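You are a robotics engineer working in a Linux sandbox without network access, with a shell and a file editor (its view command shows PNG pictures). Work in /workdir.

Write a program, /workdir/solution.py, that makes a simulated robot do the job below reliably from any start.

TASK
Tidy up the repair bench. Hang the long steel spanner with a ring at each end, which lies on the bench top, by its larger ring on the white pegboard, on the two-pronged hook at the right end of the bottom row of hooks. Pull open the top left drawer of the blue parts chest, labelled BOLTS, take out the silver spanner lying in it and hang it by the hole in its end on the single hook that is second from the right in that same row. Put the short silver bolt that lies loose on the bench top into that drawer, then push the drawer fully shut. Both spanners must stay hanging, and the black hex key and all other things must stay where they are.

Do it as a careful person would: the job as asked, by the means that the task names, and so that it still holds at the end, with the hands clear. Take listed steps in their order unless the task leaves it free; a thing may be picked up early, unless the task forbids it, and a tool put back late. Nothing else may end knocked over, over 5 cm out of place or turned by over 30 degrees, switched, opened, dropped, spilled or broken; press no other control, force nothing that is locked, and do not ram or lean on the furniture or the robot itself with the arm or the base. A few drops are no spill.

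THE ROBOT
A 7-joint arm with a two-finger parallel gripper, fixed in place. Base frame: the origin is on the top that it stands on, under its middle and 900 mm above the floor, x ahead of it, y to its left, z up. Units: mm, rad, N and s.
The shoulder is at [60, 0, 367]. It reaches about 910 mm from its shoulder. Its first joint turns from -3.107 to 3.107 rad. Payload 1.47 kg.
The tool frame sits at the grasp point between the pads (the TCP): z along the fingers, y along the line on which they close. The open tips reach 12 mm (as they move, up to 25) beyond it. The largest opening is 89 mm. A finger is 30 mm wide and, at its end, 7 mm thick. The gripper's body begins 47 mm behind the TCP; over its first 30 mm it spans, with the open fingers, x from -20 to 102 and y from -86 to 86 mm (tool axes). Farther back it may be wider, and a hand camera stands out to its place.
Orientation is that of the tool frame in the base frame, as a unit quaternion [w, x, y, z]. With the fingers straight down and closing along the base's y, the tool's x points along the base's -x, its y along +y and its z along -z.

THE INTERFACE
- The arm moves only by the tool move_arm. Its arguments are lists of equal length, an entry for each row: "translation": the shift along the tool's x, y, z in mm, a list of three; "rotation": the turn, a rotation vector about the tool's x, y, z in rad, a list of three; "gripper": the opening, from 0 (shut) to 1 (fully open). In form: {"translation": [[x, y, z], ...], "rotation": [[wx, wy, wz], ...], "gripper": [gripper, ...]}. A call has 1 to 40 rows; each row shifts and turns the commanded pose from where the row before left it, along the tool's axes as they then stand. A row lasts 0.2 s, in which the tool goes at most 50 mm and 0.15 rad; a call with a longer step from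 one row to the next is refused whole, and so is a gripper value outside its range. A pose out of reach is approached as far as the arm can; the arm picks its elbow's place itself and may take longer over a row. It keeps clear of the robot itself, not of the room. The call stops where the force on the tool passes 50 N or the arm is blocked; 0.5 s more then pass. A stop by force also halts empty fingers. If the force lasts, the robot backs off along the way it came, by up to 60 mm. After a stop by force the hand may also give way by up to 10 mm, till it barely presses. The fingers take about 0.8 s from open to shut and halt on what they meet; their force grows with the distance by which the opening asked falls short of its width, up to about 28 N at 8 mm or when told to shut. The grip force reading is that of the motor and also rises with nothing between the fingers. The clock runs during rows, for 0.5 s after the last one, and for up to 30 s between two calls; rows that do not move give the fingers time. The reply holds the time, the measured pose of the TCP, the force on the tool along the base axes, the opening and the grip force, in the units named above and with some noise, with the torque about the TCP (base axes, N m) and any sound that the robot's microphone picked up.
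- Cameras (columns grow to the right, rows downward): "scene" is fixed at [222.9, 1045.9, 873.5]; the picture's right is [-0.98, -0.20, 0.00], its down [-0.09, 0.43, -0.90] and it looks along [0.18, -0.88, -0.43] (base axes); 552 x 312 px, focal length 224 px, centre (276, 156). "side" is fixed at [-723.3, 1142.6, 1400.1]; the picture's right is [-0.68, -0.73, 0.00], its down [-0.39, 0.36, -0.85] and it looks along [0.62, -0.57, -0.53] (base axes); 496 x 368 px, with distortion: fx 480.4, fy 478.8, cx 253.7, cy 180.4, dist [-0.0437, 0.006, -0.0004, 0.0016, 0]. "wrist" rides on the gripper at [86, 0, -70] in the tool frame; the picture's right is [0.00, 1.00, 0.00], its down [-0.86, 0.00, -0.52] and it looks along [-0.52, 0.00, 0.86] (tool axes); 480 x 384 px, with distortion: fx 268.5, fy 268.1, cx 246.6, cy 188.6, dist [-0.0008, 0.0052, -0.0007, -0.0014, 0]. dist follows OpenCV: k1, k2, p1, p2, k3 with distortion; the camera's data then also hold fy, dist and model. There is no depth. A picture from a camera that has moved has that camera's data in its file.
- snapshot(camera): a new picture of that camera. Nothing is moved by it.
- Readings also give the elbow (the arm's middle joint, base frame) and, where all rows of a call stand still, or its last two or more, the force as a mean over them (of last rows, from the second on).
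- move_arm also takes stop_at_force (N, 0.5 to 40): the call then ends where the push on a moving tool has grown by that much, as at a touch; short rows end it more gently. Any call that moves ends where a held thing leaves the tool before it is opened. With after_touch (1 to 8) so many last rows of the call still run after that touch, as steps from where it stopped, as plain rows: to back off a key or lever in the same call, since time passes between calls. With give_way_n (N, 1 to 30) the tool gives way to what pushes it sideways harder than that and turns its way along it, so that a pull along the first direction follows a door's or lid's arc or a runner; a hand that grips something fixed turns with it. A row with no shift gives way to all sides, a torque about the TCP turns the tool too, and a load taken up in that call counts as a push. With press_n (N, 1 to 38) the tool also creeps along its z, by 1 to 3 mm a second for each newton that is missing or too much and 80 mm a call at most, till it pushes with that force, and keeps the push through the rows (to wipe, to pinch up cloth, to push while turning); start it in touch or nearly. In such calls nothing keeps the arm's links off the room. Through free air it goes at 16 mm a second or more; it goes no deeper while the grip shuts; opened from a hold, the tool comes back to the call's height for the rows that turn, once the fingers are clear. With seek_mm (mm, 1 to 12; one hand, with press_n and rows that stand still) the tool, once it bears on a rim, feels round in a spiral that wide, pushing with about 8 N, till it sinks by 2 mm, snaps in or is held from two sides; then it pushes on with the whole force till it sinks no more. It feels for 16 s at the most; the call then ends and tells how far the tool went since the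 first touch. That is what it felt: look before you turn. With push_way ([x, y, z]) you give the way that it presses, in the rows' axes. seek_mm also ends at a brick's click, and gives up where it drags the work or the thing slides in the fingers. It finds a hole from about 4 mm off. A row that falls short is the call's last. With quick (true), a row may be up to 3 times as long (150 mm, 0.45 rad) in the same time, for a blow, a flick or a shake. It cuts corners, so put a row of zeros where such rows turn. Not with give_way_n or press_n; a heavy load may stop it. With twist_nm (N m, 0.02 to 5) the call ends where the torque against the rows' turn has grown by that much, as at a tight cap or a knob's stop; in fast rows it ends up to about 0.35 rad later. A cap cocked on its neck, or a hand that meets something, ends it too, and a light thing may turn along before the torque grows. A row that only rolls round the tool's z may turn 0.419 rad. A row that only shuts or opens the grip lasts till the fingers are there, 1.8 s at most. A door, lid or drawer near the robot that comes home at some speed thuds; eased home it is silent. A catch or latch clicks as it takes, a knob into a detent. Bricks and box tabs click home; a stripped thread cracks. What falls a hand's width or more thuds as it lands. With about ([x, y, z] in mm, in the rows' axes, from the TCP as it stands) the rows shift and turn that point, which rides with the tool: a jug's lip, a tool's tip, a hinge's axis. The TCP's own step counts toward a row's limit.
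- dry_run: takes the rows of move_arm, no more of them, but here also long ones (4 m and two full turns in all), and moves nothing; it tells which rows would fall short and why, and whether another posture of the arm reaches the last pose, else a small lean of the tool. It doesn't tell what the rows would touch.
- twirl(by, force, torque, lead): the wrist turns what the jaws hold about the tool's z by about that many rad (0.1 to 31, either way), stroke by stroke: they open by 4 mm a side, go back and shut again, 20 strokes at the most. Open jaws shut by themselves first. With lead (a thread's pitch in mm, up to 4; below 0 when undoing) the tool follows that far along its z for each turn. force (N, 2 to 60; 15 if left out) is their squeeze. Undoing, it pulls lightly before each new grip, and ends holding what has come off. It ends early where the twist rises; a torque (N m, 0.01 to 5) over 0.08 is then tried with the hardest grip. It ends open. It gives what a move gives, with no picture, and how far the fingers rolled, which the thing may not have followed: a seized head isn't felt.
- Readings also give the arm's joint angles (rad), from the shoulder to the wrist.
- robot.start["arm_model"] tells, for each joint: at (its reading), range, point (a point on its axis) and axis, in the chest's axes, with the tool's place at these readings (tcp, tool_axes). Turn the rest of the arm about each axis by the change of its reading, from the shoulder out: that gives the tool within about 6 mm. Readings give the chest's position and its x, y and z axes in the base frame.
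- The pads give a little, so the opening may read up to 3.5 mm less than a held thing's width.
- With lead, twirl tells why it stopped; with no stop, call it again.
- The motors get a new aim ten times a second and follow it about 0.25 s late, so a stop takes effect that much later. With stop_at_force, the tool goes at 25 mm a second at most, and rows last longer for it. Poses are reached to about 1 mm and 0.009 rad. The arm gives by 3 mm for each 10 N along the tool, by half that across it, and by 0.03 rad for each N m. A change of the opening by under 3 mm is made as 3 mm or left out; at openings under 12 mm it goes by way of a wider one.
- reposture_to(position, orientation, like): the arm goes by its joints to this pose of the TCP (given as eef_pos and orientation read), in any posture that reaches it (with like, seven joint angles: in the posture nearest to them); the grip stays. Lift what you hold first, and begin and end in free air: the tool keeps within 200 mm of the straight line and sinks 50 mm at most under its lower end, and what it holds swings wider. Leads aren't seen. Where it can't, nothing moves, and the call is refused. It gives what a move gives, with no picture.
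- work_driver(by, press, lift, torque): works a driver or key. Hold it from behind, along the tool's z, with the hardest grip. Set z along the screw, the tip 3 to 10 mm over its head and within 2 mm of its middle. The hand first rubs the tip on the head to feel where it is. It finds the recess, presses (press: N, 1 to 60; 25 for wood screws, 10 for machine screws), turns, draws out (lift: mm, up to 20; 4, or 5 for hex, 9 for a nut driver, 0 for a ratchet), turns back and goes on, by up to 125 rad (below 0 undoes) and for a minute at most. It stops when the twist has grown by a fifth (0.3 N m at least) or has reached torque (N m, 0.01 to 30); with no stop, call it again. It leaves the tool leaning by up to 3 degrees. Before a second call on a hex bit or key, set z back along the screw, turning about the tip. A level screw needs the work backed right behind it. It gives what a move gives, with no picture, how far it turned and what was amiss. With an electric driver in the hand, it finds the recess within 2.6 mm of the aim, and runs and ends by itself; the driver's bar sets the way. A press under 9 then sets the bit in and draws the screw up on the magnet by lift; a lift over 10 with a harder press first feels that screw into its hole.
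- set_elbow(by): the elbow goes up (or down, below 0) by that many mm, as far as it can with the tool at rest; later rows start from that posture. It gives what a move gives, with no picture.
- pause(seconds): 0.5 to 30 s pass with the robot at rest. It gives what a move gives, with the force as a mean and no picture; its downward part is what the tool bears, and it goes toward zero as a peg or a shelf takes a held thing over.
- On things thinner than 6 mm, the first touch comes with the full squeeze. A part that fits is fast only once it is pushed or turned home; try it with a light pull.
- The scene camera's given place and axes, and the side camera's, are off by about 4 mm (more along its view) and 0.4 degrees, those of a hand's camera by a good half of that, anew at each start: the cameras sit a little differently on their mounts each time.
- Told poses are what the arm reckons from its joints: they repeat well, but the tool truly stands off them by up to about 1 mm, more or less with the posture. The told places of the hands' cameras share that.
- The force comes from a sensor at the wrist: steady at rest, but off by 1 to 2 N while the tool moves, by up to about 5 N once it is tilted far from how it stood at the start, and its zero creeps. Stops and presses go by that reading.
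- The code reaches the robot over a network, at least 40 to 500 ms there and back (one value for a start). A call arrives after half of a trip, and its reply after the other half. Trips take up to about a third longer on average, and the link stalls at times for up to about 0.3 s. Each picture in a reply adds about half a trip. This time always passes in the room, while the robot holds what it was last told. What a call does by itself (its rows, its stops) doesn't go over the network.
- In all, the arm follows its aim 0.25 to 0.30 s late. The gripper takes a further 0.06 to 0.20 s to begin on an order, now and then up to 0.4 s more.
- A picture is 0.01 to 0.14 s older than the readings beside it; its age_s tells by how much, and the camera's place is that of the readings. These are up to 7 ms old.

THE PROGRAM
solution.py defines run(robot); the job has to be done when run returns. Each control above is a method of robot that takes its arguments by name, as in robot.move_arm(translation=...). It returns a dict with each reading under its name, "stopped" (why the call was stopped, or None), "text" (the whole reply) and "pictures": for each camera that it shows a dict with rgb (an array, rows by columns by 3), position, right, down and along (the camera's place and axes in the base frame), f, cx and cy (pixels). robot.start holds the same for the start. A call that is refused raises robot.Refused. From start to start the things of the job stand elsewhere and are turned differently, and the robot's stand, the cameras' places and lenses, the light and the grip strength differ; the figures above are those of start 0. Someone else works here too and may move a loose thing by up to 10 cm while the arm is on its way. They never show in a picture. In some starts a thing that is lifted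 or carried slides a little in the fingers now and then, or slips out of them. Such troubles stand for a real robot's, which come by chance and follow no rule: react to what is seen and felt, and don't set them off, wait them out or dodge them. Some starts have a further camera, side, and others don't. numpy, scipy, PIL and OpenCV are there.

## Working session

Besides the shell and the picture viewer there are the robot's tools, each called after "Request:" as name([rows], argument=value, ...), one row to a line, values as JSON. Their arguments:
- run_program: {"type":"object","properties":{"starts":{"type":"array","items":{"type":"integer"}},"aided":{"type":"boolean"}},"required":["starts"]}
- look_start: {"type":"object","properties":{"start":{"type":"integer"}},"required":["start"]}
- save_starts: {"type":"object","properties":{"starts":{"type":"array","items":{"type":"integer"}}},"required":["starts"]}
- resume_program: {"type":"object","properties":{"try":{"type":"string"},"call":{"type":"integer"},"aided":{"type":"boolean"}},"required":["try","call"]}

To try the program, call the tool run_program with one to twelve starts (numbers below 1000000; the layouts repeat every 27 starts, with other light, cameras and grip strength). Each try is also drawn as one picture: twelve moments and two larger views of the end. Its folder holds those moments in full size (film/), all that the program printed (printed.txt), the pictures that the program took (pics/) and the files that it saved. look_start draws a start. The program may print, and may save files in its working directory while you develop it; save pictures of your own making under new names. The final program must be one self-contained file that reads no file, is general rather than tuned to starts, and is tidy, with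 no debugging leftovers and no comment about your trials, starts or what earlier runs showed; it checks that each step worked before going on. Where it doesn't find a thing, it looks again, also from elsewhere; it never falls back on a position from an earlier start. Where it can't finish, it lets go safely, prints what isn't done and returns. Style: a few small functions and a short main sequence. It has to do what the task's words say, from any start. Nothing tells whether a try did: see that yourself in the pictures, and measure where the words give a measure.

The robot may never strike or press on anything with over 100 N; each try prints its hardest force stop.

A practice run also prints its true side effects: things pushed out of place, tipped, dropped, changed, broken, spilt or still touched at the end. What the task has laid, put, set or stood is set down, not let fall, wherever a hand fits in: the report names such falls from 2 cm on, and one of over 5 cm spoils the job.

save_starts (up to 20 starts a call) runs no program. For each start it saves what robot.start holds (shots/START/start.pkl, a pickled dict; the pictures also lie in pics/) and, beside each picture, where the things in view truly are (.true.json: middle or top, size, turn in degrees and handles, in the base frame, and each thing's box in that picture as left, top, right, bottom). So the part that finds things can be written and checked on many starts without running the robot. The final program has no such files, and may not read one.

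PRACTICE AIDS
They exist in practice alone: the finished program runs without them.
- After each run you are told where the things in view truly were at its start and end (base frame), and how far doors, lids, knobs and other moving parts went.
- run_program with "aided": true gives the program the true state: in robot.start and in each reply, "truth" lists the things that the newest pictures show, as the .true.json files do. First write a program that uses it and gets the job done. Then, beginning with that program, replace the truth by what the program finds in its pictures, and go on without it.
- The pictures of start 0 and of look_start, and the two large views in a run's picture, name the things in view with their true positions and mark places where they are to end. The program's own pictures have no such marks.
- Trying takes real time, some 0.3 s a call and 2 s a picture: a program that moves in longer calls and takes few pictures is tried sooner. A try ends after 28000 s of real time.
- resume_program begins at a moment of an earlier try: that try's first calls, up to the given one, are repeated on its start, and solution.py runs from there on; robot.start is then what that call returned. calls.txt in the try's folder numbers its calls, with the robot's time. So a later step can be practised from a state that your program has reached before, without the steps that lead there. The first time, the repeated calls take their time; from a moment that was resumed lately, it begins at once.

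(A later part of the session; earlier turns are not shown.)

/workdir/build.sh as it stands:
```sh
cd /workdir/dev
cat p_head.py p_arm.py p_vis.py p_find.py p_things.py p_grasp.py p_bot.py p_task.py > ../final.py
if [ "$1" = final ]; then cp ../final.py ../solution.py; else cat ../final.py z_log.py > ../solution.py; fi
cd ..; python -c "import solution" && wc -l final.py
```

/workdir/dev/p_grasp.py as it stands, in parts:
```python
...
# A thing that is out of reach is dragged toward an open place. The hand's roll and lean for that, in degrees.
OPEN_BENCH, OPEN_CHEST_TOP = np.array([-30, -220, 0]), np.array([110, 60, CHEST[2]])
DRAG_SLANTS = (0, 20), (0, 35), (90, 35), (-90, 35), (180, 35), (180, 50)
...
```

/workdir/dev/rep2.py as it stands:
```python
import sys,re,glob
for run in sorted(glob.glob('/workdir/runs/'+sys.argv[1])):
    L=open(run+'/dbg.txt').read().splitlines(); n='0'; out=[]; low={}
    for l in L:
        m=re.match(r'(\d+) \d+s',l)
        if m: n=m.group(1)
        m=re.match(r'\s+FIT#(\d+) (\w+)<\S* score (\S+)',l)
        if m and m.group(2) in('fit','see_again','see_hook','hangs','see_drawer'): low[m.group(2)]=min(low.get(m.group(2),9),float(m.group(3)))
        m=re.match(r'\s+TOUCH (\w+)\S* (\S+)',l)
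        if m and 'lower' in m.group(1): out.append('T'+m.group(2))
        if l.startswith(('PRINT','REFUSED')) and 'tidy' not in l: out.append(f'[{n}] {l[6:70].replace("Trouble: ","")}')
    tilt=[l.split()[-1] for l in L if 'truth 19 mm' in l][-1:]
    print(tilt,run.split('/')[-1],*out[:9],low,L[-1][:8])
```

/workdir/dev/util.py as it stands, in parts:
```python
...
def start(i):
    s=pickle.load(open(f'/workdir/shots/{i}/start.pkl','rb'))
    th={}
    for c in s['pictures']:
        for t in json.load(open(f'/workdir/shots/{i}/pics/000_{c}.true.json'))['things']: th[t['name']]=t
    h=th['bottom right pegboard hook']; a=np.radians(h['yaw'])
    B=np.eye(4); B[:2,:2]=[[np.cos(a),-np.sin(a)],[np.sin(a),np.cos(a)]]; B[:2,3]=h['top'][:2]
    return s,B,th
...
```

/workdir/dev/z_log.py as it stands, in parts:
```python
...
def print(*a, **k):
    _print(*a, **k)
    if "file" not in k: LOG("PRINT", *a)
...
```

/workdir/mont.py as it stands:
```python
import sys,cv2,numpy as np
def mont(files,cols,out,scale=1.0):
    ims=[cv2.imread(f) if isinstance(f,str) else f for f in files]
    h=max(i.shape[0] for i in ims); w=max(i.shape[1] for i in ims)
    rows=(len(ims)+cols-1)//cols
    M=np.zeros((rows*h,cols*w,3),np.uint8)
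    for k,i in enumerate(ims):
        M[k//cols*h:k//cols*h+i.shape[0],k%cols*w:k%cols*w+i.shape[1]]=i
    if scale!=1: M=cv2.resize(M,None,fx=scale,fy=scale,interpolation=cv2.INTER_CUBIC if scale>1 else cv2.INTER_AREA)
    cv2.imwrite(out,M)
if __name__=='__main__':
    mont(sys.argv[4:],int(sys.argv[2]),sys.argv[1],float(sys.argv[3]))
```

```bash
cd /workdir; python - <<'E'
import sys; sys.path.insert(0,'/workdir/dev')
from util import *
s,B,th=start(0)
C=B.copy(); C[:3,3]+=B[:3,:3]@(-37,-140.4,0)
for n,t in th.items():
    p=np.linalg.inv(C)@np.r_[t.get('centre',t.get('top')),1]
    print(n,p[:3].round(),t.get('size'))
E
python - <<'E'
import cv2
a=cv2.imread('/workdir/start0/pics/000_side.png'); cv2.imwrite('/workdir/v/a.png',cv2.resize(a,None,fx=2.5,fy=2.5,interpolation=cv2.INTER_CUBIC))
E
```

```text
19 mm ring spanner [ -32. -201.    3.] [38.0, 6.0, 197.0]
bottom right pegboard hook [ 37. 140. 723.] [6.0, 42.0]
bolts drawer [103.  80. 297.] None
bottom third pegboard hook [-217.  148.  723.] [6.0, 38.0]
axle bolt [-145. -273.    9.] [41.0, 20.0, 18.0]
inner tube box [-131.  149.  588.] [60.0, 50.0, 120.0]
13 mm ring spanner [ 37. 147. 854.] [32.0, 6.0, 161.0]
nuts drawer [299.  80. 297.] None
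caps drawer [103.  80. 207.] None
15 mm ring spanner [-141.  147.  848.] [34.0, 6.0, 173.0]
brake pads box [-251.  149.  558.] [80.0, 30.0, 60.0]
links drawer [299.  80. 207.] None
```

View /workdir/v/a.png

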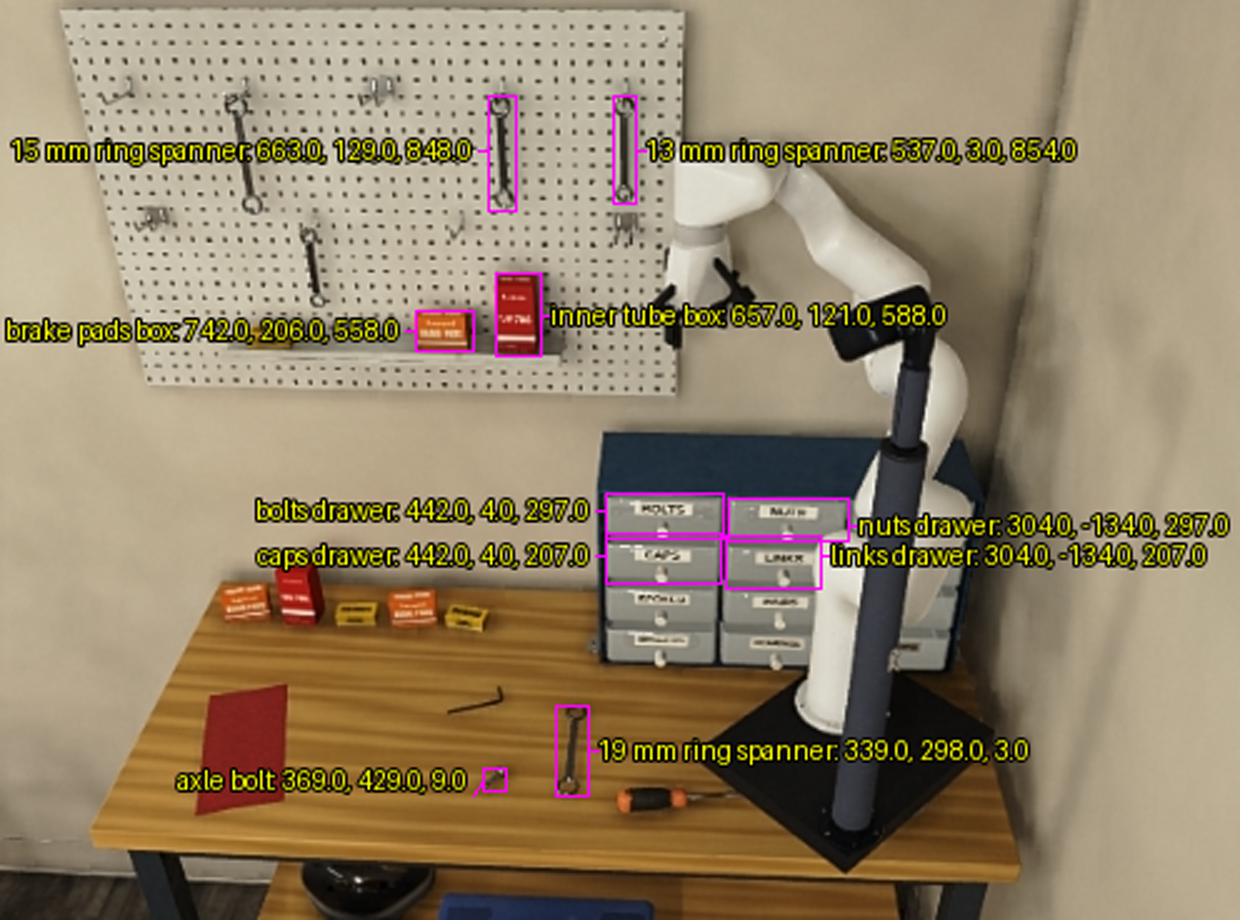

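```bash
cd /workdir; sed -i 's/np.array(\[110, 60, CHEST\[2\]\])/np.array([110, 45, CHEST[2]])/' dev/p_grasp.py; sh build.sh
```

```text
1336 final.py
```

Request:
run_program(starts=[49,50,53,54,55,56,57,58,59,60], aided=true)

```text
start 49: the program ran to its end; ended at 590 s after 228 calls; force stops 0; side effects: none; picture: runs/020_start49/film.png
truly, at the start (base frame, mm): 19 mm ring spanner middle [79.0, -300.0, 3.0], turned -90.0 degrees; bottom right pegboard hook top [421.0, -368.0, 723.0], turned -90.0 degrees; bolts drawer middle [360.0, -435.0, 297.0], slid to 0.0 (shut 0.0, open 120.0); spanner middle [335.0, -436.0, 284.0], turned -90.0 degrees; bottom third pegboard hook top [428.0, -114.0, 723.0], turned -90.0 degrees; axle bolt middle [-2.0, -204.0, 9.0], turned -44.0 degrees; brake pads box middle [429.0, -80.0, 558.0], turned -90.0 degrees; patches box middle [429.0, 200.0, 541.0], turned -90.0 degrees; inner tube box middle [429.0, -200.0, 588.0], turned -90.0 degrees; 17 mm ring spanner middle [421.0, 190.0, 842.0], turned -90.0 degrees; 15 mm ring spanner middle [428.0, -191.0, 848.0], turned -90.0 degrees
truly, at the end (base frame, mm): 19 mm ring spanner middle [419.0, -357.0, 634.0], turned 90.0 degrees; bottom right pegboard hook top [421.0, -368.0, 723.0], turned -90.0 degrees; bolts drawer middle [360.0, -435.0, 297.0], slid to -0.0 (shut 0.0, open 120.0); spanner middle [407.0, -115.0, 642.0], turned -166.0 degrees; bottom third pegboard hook top [428.0, -114.0, 723.0], turned -90.0 degrees; axle bolt middle [344.0, -434.0, 289.0], turned 179.0 degrees; caps drawer middle [360.0, -435.0, 207.0], slid to 0.0 (shut 0.0, open 120.0); nuts drawer middle [360.0, -630.0, 297.0], slid to 0.0 (shut 0.0, open 120.0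); links drawer middle [360.0, -630.0, 207.0], slid to 0.0 (shut 0.0, open 120.0); spokes drawer middle [360.0, -435.0, 117.0], slid to 0.0 (shut 0.0, open 120.0); pads drawer middle [360.0, -630.0, 117.0], slid to 0.0 (shut 0.0, open 120.0); stem spacer middle [330.0, -435.0, 16.0], turned 18.0 degrees; spacers drawer middle [360.0, -435.0, 28.0], slid to 0.0 (shut 0.0, open 120.0); stem spacer middle [330.0, -485.0, 16.0], turned 15.0 degrees; stem spacer middle [330.0, -385.0, 16.0], turned -15.0 degrees; inner tube box middle [429.0, -200.0, 588.0], turned -90.0 degrees
truly, parts that move: bolts drawer slides from 0 (shut) to 120 (open) mm: 0 at the start, 0 to 120 on the way, -0 at the end; caps drawer slides from 0 (shut) to 120 (open) mm: 0 at the start, 0 to 0 on the way, 0 at the end; spokes drawer slides from 0 (shut) to 120 (open) mm: 0 at the start, 0 to 0 on the way, 0 at the end; nuts drawer slides from 0 (shut) to 120 (open) mm: 0 at the start, 0 to 0 on the way, 0 at the end; spacers drawer slides from 0 (shut) to 120 (open) mm: 0 at the start, 0 to 0 on the way, 0 at the end; links drawer slides from 0 (shut) to 120 (open) mm: 0 at the start, 0 to 0 on the way, 0 at the end; pads drawer slides from 0 (shut) to 120 (open) mm: 0 at the start, 0 to 0 on the way, 0 at the end; bearings drawer slides from 0 (shut) to 120 (open) mm: 0 at the start, 0 to 0 on the way, 0 at the end
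Trouble: the ring spanner slipped out of the fingers
Trouble: the ring spanner slipped out of the fingers
Trouble: the ring spanner slipped out of the fingers
The bench is tidy.

start 50: the program ran to its end; ended at 676 s after 264 calls; force stops 0; side effects: none; picture: runs/020_start50/film.png
truly, at the start (base frame, mm): 19 mm ring spanner middle [339.0, 298.0, 3.0], turned -135.0 degrees; bottom right pegboard hook top [532.0, 8.0, 723.0], turned -135.0 degrees; bolts drawer middle [442.0, 4.0, 297.0], slid to 0.0 (shut 0.0, open 120.0); spanner middle [424.0, 21.0, 284.0], turned -135.0 degrees; bottom third pegboard hook top [717.0, 182.0, 723.0], turned -135.0 degrees; axle bolt middle [455.0, 444.0, 9.0], turned 26.0 degrees; inner tube box middle [657.0, 121.0, 588.0], turned -135.0 degrees; 13 mm ring spanner middle [537.0, 3.0, 854.0], turned -135.0 degrees; nuts drawer middle [304.0, -134.0, 297.0], slid to 0.0 (shut 0.0, open 120.0); caps drawer middle [442.0, 4.0, 207.0], slid to 0.0 (shut 0.0, open 120.0); 15 mm ring spanner middle [663.0, 129.0, 848.0], turned -135.0 degrees; brake pads box middle [742.0, 206.0, 558.0], turned -135.0 degrees; links drawer middle [304.0, -134.0, 207.0], slid to 0.0 (shut 0.0, open 120.0)
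truly, at the end (base frame, mm): 19 mm ring spanner middle [522.0, 2.0, 633.0], turned 46.0 degrees; bottom right pegboard hook top [532.0, 8.0, 723.0], turned -135.0 degrees; bolts drawer middle [442.0, 4.0, 297.0], slid to 0.0 (shut 0.0, open 120.0); spanner middle [702.0, 197.0, 642.0], turned 126.0 degrees; bottom third pegboard hook top [717.0, 182.0, 723.0], turned -135.0 degrees; axle bolt middle [437.0, 11.0, 289.0], turned 105.0 degrees; caps drawer middle [442.0, 4.0, 207.0], slid to 0.0 (shut 0.0, open 120.0); nuts drawer middle [304.0, -134.0, 297.0], slid to 0.0 (shut 0.0, open 120.0); links drawer middle [304.0, -134.0, 207.0], slid to 0.0 (shut 0.0, open 120.0); spokes drawer middle [442.0, 4.0, 117.0], slid to 0.0 (shut 0.0, open 120.0); pads drawer middle [304.0, -134.0, 117.0], slid to 0.0 (shut 0.0, open 120.0); stem spacer middle [421.0, 25.0, 16.0], turned -27.0 degrees; spacers drawer middle [442.0, 4.0, 28.0], slid to 0.0 (shut 0.0, open 120.0); stem spacer middle [385.0, -11.0, 16.0], turned -30.0 degrees; stem spacer middle [456.0, 60.0, 16.0], turned -60.0 degrees; inner tube box middle [657.0, 121.0, 588.0], turned -135.0 degrees
truly, parts that move: bolts drawer slides from 0 (shut) to 120 (open) mm: 0 at the start, 0 to 120 on the way, 0 at the end; nuts drawer slides from 0 (shut) to 120 (open) mm: 0 at the start, 0 to 0 on the way, 0 at the end; caps drawer slides from 0 (shut) to 120 (open) mm: 0 at the start, 0 to 0 on the way, 0 at the end; links drawer slides from 0 (shut) to 120 (open) mm: 0 at the start, 0 to 0 on the way, 0 at the end; spokes drawer slides from 0 (shut) to 120 (open) mm: 0 at the start, 0 to 0 on the way, 0 at the end; spacers drawer slides from 0 (shut) to 120 (open) mm: 0 at the start, 0 to 0 on the way, 0 at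 the end; pads drawer slides from 0 (shut) to 120 (open) mm: 0 at the start, 0 to 0 on the way, 0 at the end; bearings drawer slides from 0 (shut) to 120 (open) mm: 0 at the start, 0 to 0 on the way, 0 at the end
Trouble: the ring spanner slipped out of the fingers
Trouble: the ring spanner slipped out of the fingers
Trouble: the fingers missed the ring spanner
Trouble: the ring spanner does not lie as it seemed to
The bench is tidy.

start 53: the program ran to its end; ended at 596 s after 201 calls; force stops 1, the hardest at 50 N; side effects: loose bolt tipped; picture: runs/020_start53/film.png
truly, at the start (base frame, mm): 19 mm ring spanner middle [268.0, -156.0, 3.0], turned -45.0 degrees; bottom right pegboard hook top [558.0, 37.0, 723.0], turned -45.0 degrees; bolts drawer middle [562.0, -53.0, 297.0], slid to 0.0 (shut 0.0, open 120.0); bottom third pegboard hook top [383.0, 222.0, 723.0], turned -45.0 degrees; axle bolt middle [242.0, -79.0, 9.0], turned -166.0 degrees; inner tube box middle [445.0, 162.0, 588.0], turned -45.0 degrees; brake pads box middle [360.0, 247.0, 558.0], turned -45.0 degrees; 13 mm ring spanner middle [563.0, 42.0, 854.0], turned -45.0 degrees; 15 mm ring spanner middle [437.0, 168.0, 848.0], turned -45.0 degrees; caps drawer middle [562.0, -53.0, 207.0], slid to 0.0 (shut 0.0, open 120.0); nuts drawer middle [700.0, -191.0, 297.0], slid to 0.0 (shut 0.0, open 120.0)
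truly, at the end (base frame, mm): 19 mm ring spanner middle [550.0, 43.0, 634.0], turned 135.0 degrees; bottom right pegboard hook top [558.0, 37.0, 723.0], turned -45.0 degrees; bolts drawer middle [562.0, -53.0, 297.0], slid to 0.0 (shut 0.0, open 120.0); spanner middle [369.0, 208.0, 642.0], turned -137.0 degrees; bottom third pegboard hook top [383.0, 222.0, 723.0], turned -45.0 degrees; axle bolt middle [540.0, -76.0, 285.0], turned 75.0 degrees; caps drawer middle [562.0, -53.0, 207.0], slid to 0.0 (shut 0.0, open 120.0); nuts drawer middle [700.0, -191.0, 297.0], slid to 0.0 (shut 0.0, open 120.0); links drawer middle [700.0, -191.0, 207.0], slid to 0.0 (shut 0.0, open 120.0); spokes drawer middle [562.0, -53.0, 117.0], slid to 0.0 (shut 0.0, open 120.0); pads drawer middle [700.0, -191.0, 117.0], slid to 0.0 (shut 0.0, open 120.0); stem spacer middle [541.0, -74.0, 16.0], turned 63.0 degrees; spacers drawer middle [562.0, -53.0, 28.0], slid to 0.0 (shut 0.0, open 120.0); stem spacer middle [506.0, -39.0, 16.0], turned 30.0 degrees; stem spacer middle [576.0, -110.0, 16.0], turned 60.0 degrees; inner tube box middle [445.0, 162.0, 588.0], turned -45.0 degrees
truly, parts that move: bolts drawer slides from 0 (shut) to 120 (open) mm: 0 at the start, 0 to 120 on the way, 0 at the end; caps drawer slides from 0 (shut) to 120 (open) mm: 0 at the start, 0 to 0 on the way, 0 at the end; nuts drawer slides from 0 (shut) to 120 (open) mm: 0 at the start, 0 to 0 on the way, 0 at the end; spokes drawer slides from 0 (shut) to 120 (open) mm: 0 at the start, 0 to 0 on the way, 0 at the end; spacers drawer slides from 0 (shut) to 120 (open) mm: 0 at the start, 0 to 0 on the way, 0 at the end; links drawer slides from 0 (shut) to 120 (open) mm: 0 at the start, 0 to 0 on the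 way, 0 at the end; pads drawer slides from 0 (shut) to 120 (open) mm: 0 at the start, 0 to 0 on the way, 0 at the end; bearings drawer slides from 0 (shut) to 120 (open) mm: 0 at the start, 0 to 0 on the way, 0 at the end
Trouble: the silver spanner slipped out of the fingers
Trouble: the silver spanner slipped out of the fingers
Trouble: the bolt slipped out of the fingers
The bench is tidy.

start 54: the program ran to its end; ended at 460 s after 183 calls; force stops 0; side effects: none; picture: runs/020_start54/film.png
truly, at the start (base frame, mm): 19 mm ring spanner middle [339.0, 298.0, 3.0], turned -135.0 degrees; bottom right pegboard hook top [532.0, 8.0, 723.0], turned -135.0 degrees; bolts drawer middle [442.0, 4.0, 297.0], slid to 0.0 (shut 0.0, open 120.0); spanner middle [424.0, 21.0, 284.0], turned -135.0 degrees; bottom third pegboard hook top [717.0, 182.0, 723.0], turned -135.0 degrees; axle bolt middle [369.0, 429.0, 9.0], turned 95.0 degrees; bolts drawer top [428.0, 18.0, 278.0], turned -135.0 degrees; inner tube box middle [657.0, 121.0, 588.0], turned -135.0 degrees; 13 mm ring spanner middle [537.0, 3.0, 854.0], turned -135.0 degrees; nuts drawer middle [304.0, -134.0, 297.0], slid to 0.0 (shut 0.0, open 120.0); caps drawer middle [442.0, 4.0, 207.0], slid to 0.0 (shut 0.0, open 120.0); 15 mm ring spanner middle [663.0, 129.0, 848.0], turned -135.0 degrees; brake pads box middle [742.0, 206.0, 558.0], turned -135.0 degrees; links drawer middle [304.0, -134.0, 207.0], slid to 0.0 (shut 0.0, open 120.0)
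truly, at the end (base frame, mm): 19 mm ring spanner middle [523.0, 3.0, 634.0], turned 45.0 degrees; bottom right pegboard hook top [532.0, 8.0, 723.0], turned -135.0 degrees; bolts drawer middle [442.0, 4.0, 297.0], slid to 0.0 (shut 0.0, open 120.0); spanner middle [703.0, 197.0, 642.0], turned 133.0 degrees; bottom third pegboard hook top [717.0, 182.0, 723.0], turned -135.0 degrees; axle bolt middle [429.0, 15.0, 289.0], turned 104.0 degrees; bolts drawer top [428.0, 18.0, 278.0], turned -135.0 degrees; caps drawer middle [442.0, 4.0, 207.0], slid to 0.0 (shut 0.0, open 120.0); nuts drawer middle [304.0, -134.0, 297.0], slid to 0.0 (shut 0.0, open 120.0); links drawer middle [304.0, -134.0, 207.0], slid to 0.0 (shut 0.0, open 120.0); spokes drawer middle [442.0, 4.0, 117.0], slid to 0.0 (shut 0.0, open 120.0); pads drawer middle [304.0, -134.0, 117.0], slid to 0.0 (shut 0.0, open 120.0); stem spacer middle [421.0, 25.0, 16.0], turned -27.0 degrees; spacers drawer middle [442.0, 4.0, 28.0], slid to 0.0 (shut 0.0, open 120.0); stem spacer middle [385.0, -11.0, 16.0], turned -30.0 degrees; stem spacer middle [456.0, 60.0, 16.0], turned -60.0 degrees
truly, parts that move: bolts drawer slides from 0 (shut) to 120 (open) mm: 0 at the start, 0 to 120 on the way, 0 at the end; nuts drawer slides from 0 (shut) to 120 (open) mm: 0 at the start, 0 to 0 on the way, 0 at the end; caps drawer slides from 0 (shut) to 120 (open) mm: 0 at the start, 0 to 0 on the way, 0 at the end; links drawer slides from 0 (shut) to 120 (open) mm: 0 at the start, 0 to 0 on the way, 0 at the end; spokes drawer slides from 0 (shut) to 120 (open) mm: 0 at the start, 0 to 0 on the way, 0 at the end; spacers drawer slides from 0 (shut) to 120 (open) mm: 0 at the start, 0 to 0 on the way, 0 at the end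; pads drawer slides from 0 (shut) to 120 (open) mm: 0 at the start, 0 to 0 on the way, 0 at the end; bearings drawer slides from 0 (shut) to 120 (open) mm: 0 at the start, 0 to 0 on the way, 0 at the end
Trouble: the silver spanner slipped out of the fingers
The bench is tidy.

start 55: the program ran to its end; ended at 528 s after 198 calls; force stops 0; side effects: none; picture: runs/020_start55/film.png
truly, at the start (base frame, mm): 19 mm ring spanner middle [300.0, 79.0, 3.0], turned 0.0 degrees; bottom right pegboard hook top [368.0, 421.0, 723.0], turned 0.0 degrees; bolts drawer middle [435.0, 360.0, 297.0], slid to 0.0 (shut 0.0, open 120.0); spanner middle [436.0, 335.0, 284.0], turned 0.0 degrees; bottom third pegboard hook top [114.0, 428.0, 723.0], turned 0.0 degrees; axle bolt middle [257.0, 264.0, 9.0], turned -26.0 degrees; inner tube box middle [200.0, 429.0, 588.0], turned 0.0 degrees
truly, at the end (base frame, mm): 19 mm ring spanner middle [359.0, 421.0, 634.0], turned -178.0 degrees; bottom right pegboard hook top [368.0, 421.0, 723.0], turned 0.0 degrees; bolts drawer middle [435.0, 360.0, 297.0], slid to -0.0 (shut 0.0, open 120.0); spanner middle [115.0, 407.0, 642.0], turned -83.0 degrees; bottom third pegboard hook top [114.0, 428.0, 723.0], turned 0.0 degrees; axle bolt middle [434.0, 340.0, 289.0], turned -121.0 degrees; caps drawer middle [435.0, 360.0, 207.0], slid to 0.0 (shut 0.0, open 120.0); nuts drawer middle [630.0, 360.0, 297.0], slid to 0.0 (shut 0.0, open 120.0); links drawer middle [630.0, 360.0, 207.0], slid to 0.0 (shut 0.0, open 120.0); spokes drawer middle [435.0, 360.0, 117.0], slid to 0.0 (shut 0.0, open 120.0); pads drawer middle [630.0, 360.0, 117.0], slid to 0.0 (shut 0.0, open 120.0); stem spacer middle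 [435.0, 330.0, 16.0], turned 108.0 degrees; spacers drawer middle [435.0, 360.0, 28.0], slid to 0.0 (shut 0.0, open 120.0); stem spacer middle [385.0, 330.0, 16.0], turned 75.0 degrees; stem spacer middle [485.0, 330.0, 16.0], turned 105.0 degrees; inner tube box middle [200.0, 429.0, 588.0], turned 0.0 degrees
truly, parts that move: bolts drawer slides from 0 (shut) to 120 (open) mm: 0 at the start, 0 to 120 on the way, -0 at the end; caps drawer slides from 0 (shut) to 120 (open) mm: 0 at the start, 0 to 0 on the way, 0 at the end; spokes drawer slides from 0 (shut) to 120 (open) mm: 0 at the start, 0 to 0 on the way, 0 at the end; nuts drawer slides from 0 (shut) to 120 (open) mm: 0 at the start, 0 to 0 on the way, 0 at the end; spacers drawer slides from 0 (shut) to 120 (open) mm: 0 at the start, 0 to 0 on the way, 0 at the end; pads drawer slides from 0 (shut) to 120 (open) mm: 0 at the start, 0 to 0 on the way, 0 at the end; links drawer slides from 0 (shut) to 120 (open) mm: 0 at the start, 0 to 0 on the way, 0 at the end; bearings drawer slides from 0 (shut) to 120 (open) mm: 0 at the start, 0 to 0 on the way, 0 at the end
Trouble: the ring spanner slipped out of the fingers
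The bench is tidy.

start 56: the program ran to its end; ended at 481 s after 170 calls; force stops 0; side effects: none; picture: runs/020_start56/film.png
truly, at the start (base frame, mm): 19 mm ring spanner middle [339.0, -368.0, 3.0], turned -45.0 degrees; bottom right pegboard hook top [629.0, -175.0, 723.0], turned -45.0 degrees; bolts drawer middle [633.0, -265.0, 297.0], slid to 0.0 (shut 0.0, open 120.0); bottom third pegboard hook top [454.0, 10.0, 723.0], turned -45.0 degrees; axle bolt middle [260.0, -364.0, 9.0], turned -11.0 degrees; brake pads box middle [431.0, 35.0, 558.0], turned -45.0 degrees; inner tube box middle [515.0, -50.0, 588.0], turned -45.0 degrees; 10 mm ring spanner middle [292.0, 171.0, 662.0], turned -45.0 degrees; 15 mm ring spanner middle [508.0, -44.0, 848.0], turned -45.0 degrees; 17 mm ring spanner middle [234.0, 220.0, 842.0], turned -45.0 degrees; 13 mm ring spanner middle [634.0, -170.0, 854.0], turned -45.0 degrees
truly, at the end (base frame, mm): 19 mm ring spanner middle [619.0, -169.0, 634.0], turned 132.0 degrees; bottom right pegboard hook top [629.0, -175.0, 723.0], turned -45.0 degrees; bolts drawer middle [633.0, -265.0, 297.0], slid to 0.0 (shut 0.0, open 120.0); spanner middle [439.0, -5.0, 642.0], turned -143.0 degrees; bottom third pegboard hook top [454.0, 10.0, 723.0], turned -45.0 degrees; axle bolt middle [614.0, -280.0, 289.0], turned 15.0 degrees; caps drawer middle [633.0, -265.0, 207.0], slid to 0.0 (shut 0.0, open 120.0); nuts drawer middle [771.0, -403.0, 297.0], slid to 0.0 (shut 0.0, open 120.0); links drawer middle [771.0, -403.0, 207.0], slid to 0.0 (shut 0.0, open 120.0); spokes drawer middle [633.0, -265.0, 117.0], slid to 0.0 (shut 0.0, open 120.0); pads drawer middle [771.0, -403.0, 117.0],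 slid to 0.0 (shut 0.0, open 120.0); stem spacer middle [612.0, -286.0, 16.0], turned 63.0 degrees; spacers drawer middle [633.0, -265.0, 28.0], slid to 0.0 (shut 0.0, open 120.0); inner tube box middle [515.0, -50.0, 588.0], turned -45.0 degrees; stem spacer middle [576.0, -251.0, 16.0], turned 30.0 degrees; stem spacer middle [647.0, -322.0, 16.0], turned 60.0 degrees
truly, parts that move: bolts drawer slides from 0 (shut) to 120 (open) mm: 0 at the start, 0 to 120 on the way, 0 at the end; caps drawer slides from 0 (shut) to 120 (open) mm: 0 at the start, 0 to 0 on the way, 0 at the end; spokes drawer slides from 0 (shut) to 120 (open) mm: 0 at the start, 0 to 0 on the way, 0 at the end; nuts drawer slides from 0 (shut) to 120 (open) mm: 0 at the start, 0 to 0 on the way, 0 at the end; spacers drawer slides from 0 (shut) to 120 (open) mm: 0 at the start, 0 to 0 on the way, 0 at the end; links drawer slides from 0 (shut) to 120 (open) mm: 0 at the start, 0 to 0 on the way, 0 at the end; pads drawer slides from 0 (shut) to 120 (open) mm: 0 at the start, 0 to 0 on the way, 0 at the end; bearings drawer slides from 0 (shut) to 120 (open) mm: 0 at the start, 0 to 0 on the way, 0 at the end
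Trouble: a finger landed on something beside the ring spanner
The bench is tidy.

start 57: the program ran to its end; ended at 481 s after 179 calls; force stops 0; side effects: none; picture: runs/020_start57/film.png
truly, at the start (base frame, mm): 19 mm ring spanner middle [450.0, -29.0, 3.0], turned 180.0 degrees; bottom right pegboard hook top [382.0, -371.0, 723.0], turned -180.0 degrees; bolts drawer middle [315.0, -310.0, 297.0], slid to 0.0 (shut 0.0, open 120.0); spanner middle [314.0, -285.0, 284.0], turned -180.0 degrees; bottom third pegboard hook top [636.0, -378.0, 723.0], turned -180.0 degrees; axle bolt middle [579.0, -10.0, 9.0], turned 108.0 degrees; bolts drawer top [315.0, -290.0, 278.0], turned -180.0 degrees
truly, at the end (base frame, mm): 19 mm ring spanner middle [370.0, -369.0, 634.0], turned -1.0 degrees; bottom right pegboard hook top [382.0, -371.0, 723.0], turned -180.0 degrees; bolts drawer middle [315.0, -310.0, 297.0], slid to 0.0 (shut 0.0, open 120.0); spanner middle [636.0, -359.0, 641.0], turned 84.0 degrees; bottom third pegboard hook top [636.0, -378.0, 723.0], turned -180.0 degrees; axle bolt middle [316.0, -293.0, 289.0], turned 90.0 degrees; caps drawer middle [315.0, -310.0, 207.0], slid to 0.0 (shut 0.0, open 120.0); nuts drawer middle [120.0, -310.0, 297.0], slid to 0.0 (shut 0.0, open 120.0); links drawer middle [120.0, -310.0, 207.0], slid to 0.0 (shut 0.0, open 120.0); spokes drawer middle [315.0, -310.0, 117.0], slid to 0.0 (shut 0.0, open 120.0); pads drawer middle [120.0, -310.0, 117.0], slid to 0.0 (shut 0.0, open 120.0); stem spacer middle [315.0, -280.0, 16.0], turned -72.0 degrees; spacers drawer middle [315.0, -310.0, 28.0], slid to 0.0 (shut 0.0, open 120.0); stem spacer middle [365.0, -280.0, 16.0], turned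 -105.0 degrees; stem spacer middle [265.0, -280.0, 16.0], turned -75.0 degrees; inner tube box middle [550.0, -379.0, 588.0], turned -180.0 degrees
truly, parts that move: bolts drawer slides from 0 (shut) to 120 (open) mm: 0 at the start, 0 to 120 on the way, 0 at the end; caps drawer slides from 0 (shut) to 120 (open) mm: 0 at the start, 0 to 0 on the way, 0 at the end; spokes drawer slides from 0 (shut) to 120 (open) mm: 0 at the start, 0 to 0 on the way, 0 at the end; spacers drawer slides from 0 (shut) to 120 (open) mm: 0 at the start, 0 to 0 on the way, 0 at the end; pads drawer slides from 0 (shut) to 120 (open) mm: 0 at the start, 0 to 0 on the way, 0 at the end; links drawer slides from 0 (shut) to 120 (open) mm: 0 at the start, 0 to 0 on the way, 0 at the end; bearings drawer slides from 0 (shut) to 120 (open) mm: 0 at the start, 0 to 0 on the way, 0 at the end; nuts drawer slides from 0 (shut) to 120 (open) mm: 0 at the start, 0 to 0 on the way, 0 at the end
Trouble: the ring spanner does not show where it was
The bench is tidy.

start 58: the program ran to its end; ended at 410 s after 152 calls; force stops 0; side effects: none; picture: runs/020_start58/film.png
truly, at the start (base frame, mm): 19 mm ring spanner middle [268.0, -156.0, 3.0], turned -45.0 degrees; bottom right pegboard hook top [558.0, 37.0, 723.0], turned -45.0 degrees; bolts drawer middle [562.0, -53.0, 297.0], slid to 0.0 (shut 0.0, open 120.0); bottom third pegboard hook top [383.0, 222.0, 723.0], turned -45.0 degrees; axle bolt middle [149.0, -173.0, 9.0], turned 177.0 degrees; brake pads box middle [360.0, 247.0, 558.0], turned -45.0 degrees; 13 mm ring spanner middle [563.0, 42.0, 854.0], turned -45.0 degrees; 15 mm ring spanner middle [437.0, 168.0, 848.0], turned -45.0 degrees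; caps drawer middle [562.0, -53.0, 207.0], slid to 0.0 (shut 0.0, open 120.0); nuts drawer middle [700.0, -191.0, 297.0], slid to 0.0 (shut 0.0, open 120.0)
truly, at the end (base frame, mm): 19 mm ring spanner middle [548.0, 43.0, 634.0], turned 131.0 degrees; bottom right pegboard hook top [558.0, 37.0, 723.0], turned -45.0 degrees; bolts drawer middle [562.0, -53.0, 297.0], slid to 0.0 (shut 0.0, open 120.0); spanner middle [370.0, 206.0, 642.0], turned -111.0 degrees; bottom third pegboard hook top [383.0, 222.0, 723.0], turned -45.0 degrees; axle bolt middle [548.0, -67.0, 289.0], turned 135.0 degrees; caps drawer middle [562.0, -53.0, 207.0], slid to 0.0 (shut 0.0, open 120.0); nuts drawer middle [700.0, -191.0, 297.0], slid to 0.0 (shut 0.0, open 120.0); links drawer middle [700.0, -191.0, 207.0], slid to 0.0 (shut 0.0, open 120.0); spokes drawer middle [562.0, -53.0, 117.0], slid to 0.0 (shut 0.0, open 120.0); pads drawer middle [700.0, -191.0, 117.0], slid to 0.0 (shut 0.0, open 120.0); stem spacer middle [541.0, -74.0, 16.0], turned 63.0 degrees; spacers drawer middle [562.0, -53.0, 28.0], slid to 0.0 (shut 0.0, open 120.0); stem spacer middle [506.0, -39.0, 16.0], turned 30.0 degrees; stem spacer middle [576.0, -110.0, 16.0], turned 60.0 degrees; inner tube box middle [445.0, 162.0, 588.0], turned -45.0 degrees
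truly, parts that move: bolts drawer slides from 0 (shut) to 120 (open) mm: 0 at the start, 0 to 120 on the way, 0 at the end; caps drawer slides from 0 (shut) to 120 (open) mm: 0 at the start, 0 to 0 on the way, 0 at the end; nuts drawer slides from 0 (shut) to 120 (open) mm: 0 at the start, 0 to 0 on the way, 0 at the end; spokes drawer slides from 0 (shut) to 120 (open) mm: 0 at the start, 0 to 0 on the way, 0 at the end; spacers drawer slides from 0 (shut) to 120 (open) mm: 0 at the start, 0 to 0 on the way, 0 at the end; links drawer slides from 0 (shut) to 120 (open) mm: 0 at the start, 0 to 0 on the way, 0 at the end; pads drawer slides from 0 (shut) to 120 (open) mm: 0 at the start, 0 to 0 on the way, 0 at the end; bearings drawer slides from 0 (shut) to 120 (open) mm: 0 at the start, 0 to 0 on the way, 0 at the end
The bench is tidy.

start 59: the program ran to its end; ended at 450 s after 170 calls; force stops 0; side effects: none; picture: runs/020_start59/film.png
truly, at the start (base frame, mm): 19 mm ring spanner middle [339.0, 298.0, 3.0], turned -135.0 degrees; bottom right pegboard hook top [532.0, 8.0, 723.0], turned -135.0 degrees; bolts drawer middle [442.0, 4.0, 297.0], slid to 0.0 (shut 0.0, open 120.0); bottom third pegboard hook top [717.0, 182.0, 723.0], turned -135.0 degrees; axle bolt middle [367.0, 472.0, 9.0], turned -53.0 degrees; nuts drawer middle [304.0, -134.0, 297.0], slid to 0.0 (shut 0.0, open 120.0); 13 mm ring spanner middle [537.0, 3.0, 854.0], turned -135.0 degrees; inner tube box middle [657.0, 121.0, 588.0], turned -135.0 degrees; links drawer middle [304.0, -134.0, 207.0], slid to 0.0 (shut 0.0, open 120.0); caps drawer middle [442.0, 4.0, 207.0], slid to 0.0 (shut 0.0, open 120.0); washers drawer middle [166.0, -272.0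, 297.0], slid to 0.0 (shut 0.0, open 120.0)
truly, at the end (base frame, mm): 19 mm ring spanner middle [524.0, 2.0, 634.0], turned 47.0 degrees; bottom right pegboard hook top [532.0, 8.0, 723.0], turned -135.0 degrees; bolts drawer middle [442.0, 4.0, 297.0], slid to 0.0 (shut 0.0, open 120.0); spanner middle [702.0, 197.0, 642.0], turned 129.0 degrees; bottom third pegboard hook top [717.0, 182.0, 723.0], turned -135.0 degrees; axle bolt middle [418.0, 28.0, 289.0], turned -45.0 degrees; caps drawer middle [442.0, 4.0, 207.0], slid to 0.0 (shut 0.0, open 120.0); nuts drawer middle [304.0, -134.0, 297.0], slid to 0.0 (shut 0.0, open 120.0); links drawer middle [304.0, -134.0, 207.0], slid to 0.0 (shut 0.0, open 120.0); spokes drawer middle [442.0, 4.0, 117.0], slid to 0.0 (shut 0.0, open 120.0); pads drawer middle [304.0, -134.0, 117.0], slid to 0.0 (shut 0.0, open 120.0); stem spacer middle [421.0, 25.0, 16.0], turned -27.0 degrees; spacers drawer middle [442.0, 4.0, 28.0], slid to 0.0 (shut 0.0, open 120.0); stem spacer middle [456.0, 60.0, 16.0], turned -60.0 degrees; stem spacer middle [385.0, -11.0, 16.0], turned -30.0 degrees; inner tube box middle [657.0, 121.0, 588.0], turned -135.0 degrees
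truly, parts that move: bolts drawer slides from 0 (shut) to 120 (open) mm: 0 at the start, 0 to 120 on the way, 0 at the end; nuts drawer slides from 0 (shut) to 120 (open) mm: 0 at the start, 0 to 0 on the way, 0 at the end; links drawer slides from 0 (shut) to 120 (open) mm: 0 at the start, 0 to 0 on the way, 0 at the end; caps drawer slides from 0 (shut) to 120 (open) mm: 0 at the start, 0 to 0 on the way, 0 at the end; washers drawer slides from 0 (shut) to 120 (open) mm: 0 at the start, 0 to 0 on the way, 0 at the end; spokes drawer slides from 0 (shut) to 120 (open) mm: 0 at the start, 0 to 0 on the way, 0 at the end; spacers drawer slides from 0 (shut) to 120 (open) mm: 0 at the start, 0 to 0 on the way, 0 at the end; pads drawer slides from 0 (shut) to 120 (open) mm: 0 at the start, 0 to 0 on the way, 0 at the end
The bench is tidy.

start 60: the program ran to its end; ended at 573 s after 216 calls; force stops 0; side effects: none; picture: runs/020_start60/film.png
truly, at the start (base frame, mm): 19 mm ring spanner middle [339.0, 298.0, 3.0], turned -135.0 degrees; bottom right pegboard hook top [532.0, 8.0, 723.0], turned -135.0 degrees; bolts drawer middle [442.0, 4.0, 297.0], slid to 0.0 (shut 0.0, open 120.0); bottom third pegboard hook top [717.0, 182.0, 723.0], turned -135.0 degrees; axle bolt middle [465.0, 481.0, 9.0], turned 36.0 degrees; inner tube box middle [657.0, 121.0, 588.0], turned -135.0 degrees; 13 mm ring spanner middle [537.0, 3.0, 854.0], turned -135.0 degrees; nuts drawer middle [304.0, -134.0, 297.0], slid to 0.0 (shut 0.0, open 120.0); caps drawer middle [442.0, 4.0, 207.0], slid to 0.0 (shut 0.0, open 120.0); 15 mm ring spanner middle [663.0, 129.0, 848.0], turned -135.0 degrees; brake pads box middle [742.0, 206.0, 558.0],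 turned -135.0 degrees; links drawer middle [304.0, -134.0, 207.0], slid to 0.0 (shut 0.0, open 120.0)
truly, at the end (base frame, mm): 19 mm ring spanner middle [522.0, 2.0, 634.0], turned 42.0 degrees; bottom right pegboard hook top [532.0, 8.0, 723.0], turned -135.0 degrees; bolts drawer middle [442.0, 4.0, 297.0], slid to 0.0 (shut 0.0, open 120.0); spanner middle [702.0, 196.0, 642.0], turned 145.0 degrees; bottom third pegboard hook top [717.0, 182.0, 723.0], turned -135.0 degrees; axle bolt middle [438.0, 10.0, 289.0], turned 105.0 degrees; caps drawer middle [442.0, 4.0, 207.0], slid to 0.0 (shut 0.0, open 120.0); nuts drawer middle [304.0, -134.0, 297.0], slid to 0.0 (shut 0.0, open 120.0); links drawer middle [304.0, -134.0, 207.0], slid to 0.0 (shut 0.0, open 120.0); spokes drawer middle [442.0, 4.0, 117.0], slid to 0.0 (shut 0.0, open 120.0); pads drawer middle [304.0, -134.0, 117.0], slid to 0.0 (shut 0.0, open 120.0); stem spacer middle [421.0, 25.0, 16.0], turned -27.0 degrees; spacers drawer middle [442.0, 4.0, 28.0], slid to 0.0 (shut 0.0, open 120.0); stem spacer middle [385.0, -11.0, 16.0], turned -30.0 degrees; stem spacer middle [456.0, 60.0, 16.0], turned -60.0 degrees; inner tube box middle [657.0, 121.0, 588.0], turned -135.0 degrees
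truly, parts that move: bolts drawer slides from 0 (shut) to 120 (open) mm: 0 at the start, 0 to 120 on the way, 0 at the end; nuts drawer slides from 0 (shut) to 120 (open) mm: 0 at the start, 0 to 0 on the way, 0 at the end; caps drawer slides from 0 (shut) to 120 (open) mm: 0 at the start, 0 to 0 on the way, 0 at the end; links drawer slides from 0 (shut) to 120 (open) mm: 0 at the start, 0 to 0 on the way, 0 at the end; spokes drawer slides from 0 (shut) to 120 (open) mm: 0 at the start, 0 to 0 on the way, 0 at the end; spacers drawer slides from 0 (shut) to 120 (open) mm: 0 at the start, 0 to 0 on the way, 0 at the end; pads drawer slides from 0 (shut) to 120 (open) mm: 0 at the start, 0 to 0 on the way, 0 at the end; bearings drawer slides from 0 (shut) to 120 (open) mm: 0 at the start, 0 to 0 on the way, 0 at the end
Trouble: a finger landed on something beside the silver spanner
Trouble: the silver spanner slipped out of the fingers
The bench is tidy.
```

```bash
cd /workdir; python dev/rep2.py '020_*' | cut -c1-220; grep -n "passed\|50 N\|blocked\|stopped in row [0-9]*: the force on the tool [^c]" runs/020_start53/dbg.txt | cut -c1-220
```

```text
['1'] 020_start49 [34] the ring spanner slipped out of the fingers [51] the ring spanner slipped out of the fingers [66] the ring spanner slipped out of the fingers T-0.3 T2.5 {'fit': 0.37, 'see_again': 0.53, 'see_hook':
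['1'] 020_start50 [31] the ring spanner slipped out of the fingers [60] the ring spanner slipped out of the fingers [86] the fingers missed the ring spanner [92] the ring spanner does not lie as it seemed to T-0.6 T0.2 {
['3'] 020_start53 T-0.4 [81] the silver spanner slipped out of the fingers [99] the silver spanner slipped out of the fingers T4.3 [162] the bolt slipped out of the fingers {'fit': 0.36, 'see_again': 0.52, 'see_hook': 0.
['2'] 020_start54 T0.3 [102] the silver spanner slipped out of the fingers T0.5 {'fit': 0.39, 'see_again': 0.5, 'see_hook': 0.48, 'hangs': 0.53, 'see_drawer': 0.78} cpu 68.5
['2'] 020_start55 [18] the ring spanner slipped out of the fingers T-1.3 T1.3 {'fit': 0.39, 'see_again': 0.58, 'see_hook': 0.47, 'hangs': 0.55, 'see_drawer': 0.58} cpu 115.
['2'] 020_start56 [14] a finger landed on something beside the ring spanner T0.2 T-0.2 {'fit': 0.51, 'see_again': 0.45, 'see_hook': 0.49, 'hangs': 0.57, 'see_drawer': 0.8} cpu 77.0
['2'] 020_start57 [10] the ring spanner does not show where it was T-1.6 T-1.2 {'fit': 0.4, 'see_again': 0.1, 'see_hook': 0.46, 'hangs': 0.54, 'see_drawer': 0.84} cpu 76.4
['2'] 020_start58 T-1.1 T0.8 {'fit': 0.47, 'see_again': 0.59, 'see_hook': 0.45, 'hangs': 0.55, 'see_drawer': 0.78} cpu 62.7
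['3'] 020_start59 T-0.5 T-1.1 {'fit': 0.32, 'see_again': 0.59, 'see_hook': 0.52, 'hangs': 0.64, 'see_drawer': 0.87} cpu 59.8
['2'] 020_start60 T0.8 [79] a finger landed on something beside the silver spanner [111] the silver spanner slipped out of the fingers T2.2 {'fit': 0.32, 'see_again': 0.56, 'see_hook': 0.47, 'hangs': 0.55, 'see_drawer': 
137:80 235s move<touch 17 [ 34.5  25.3 388.6] F [-0.2  0.6  1.7] op 0.0 21.1  stopped in row 8: the force on the tool passed its limit at 50 N (the readi
```

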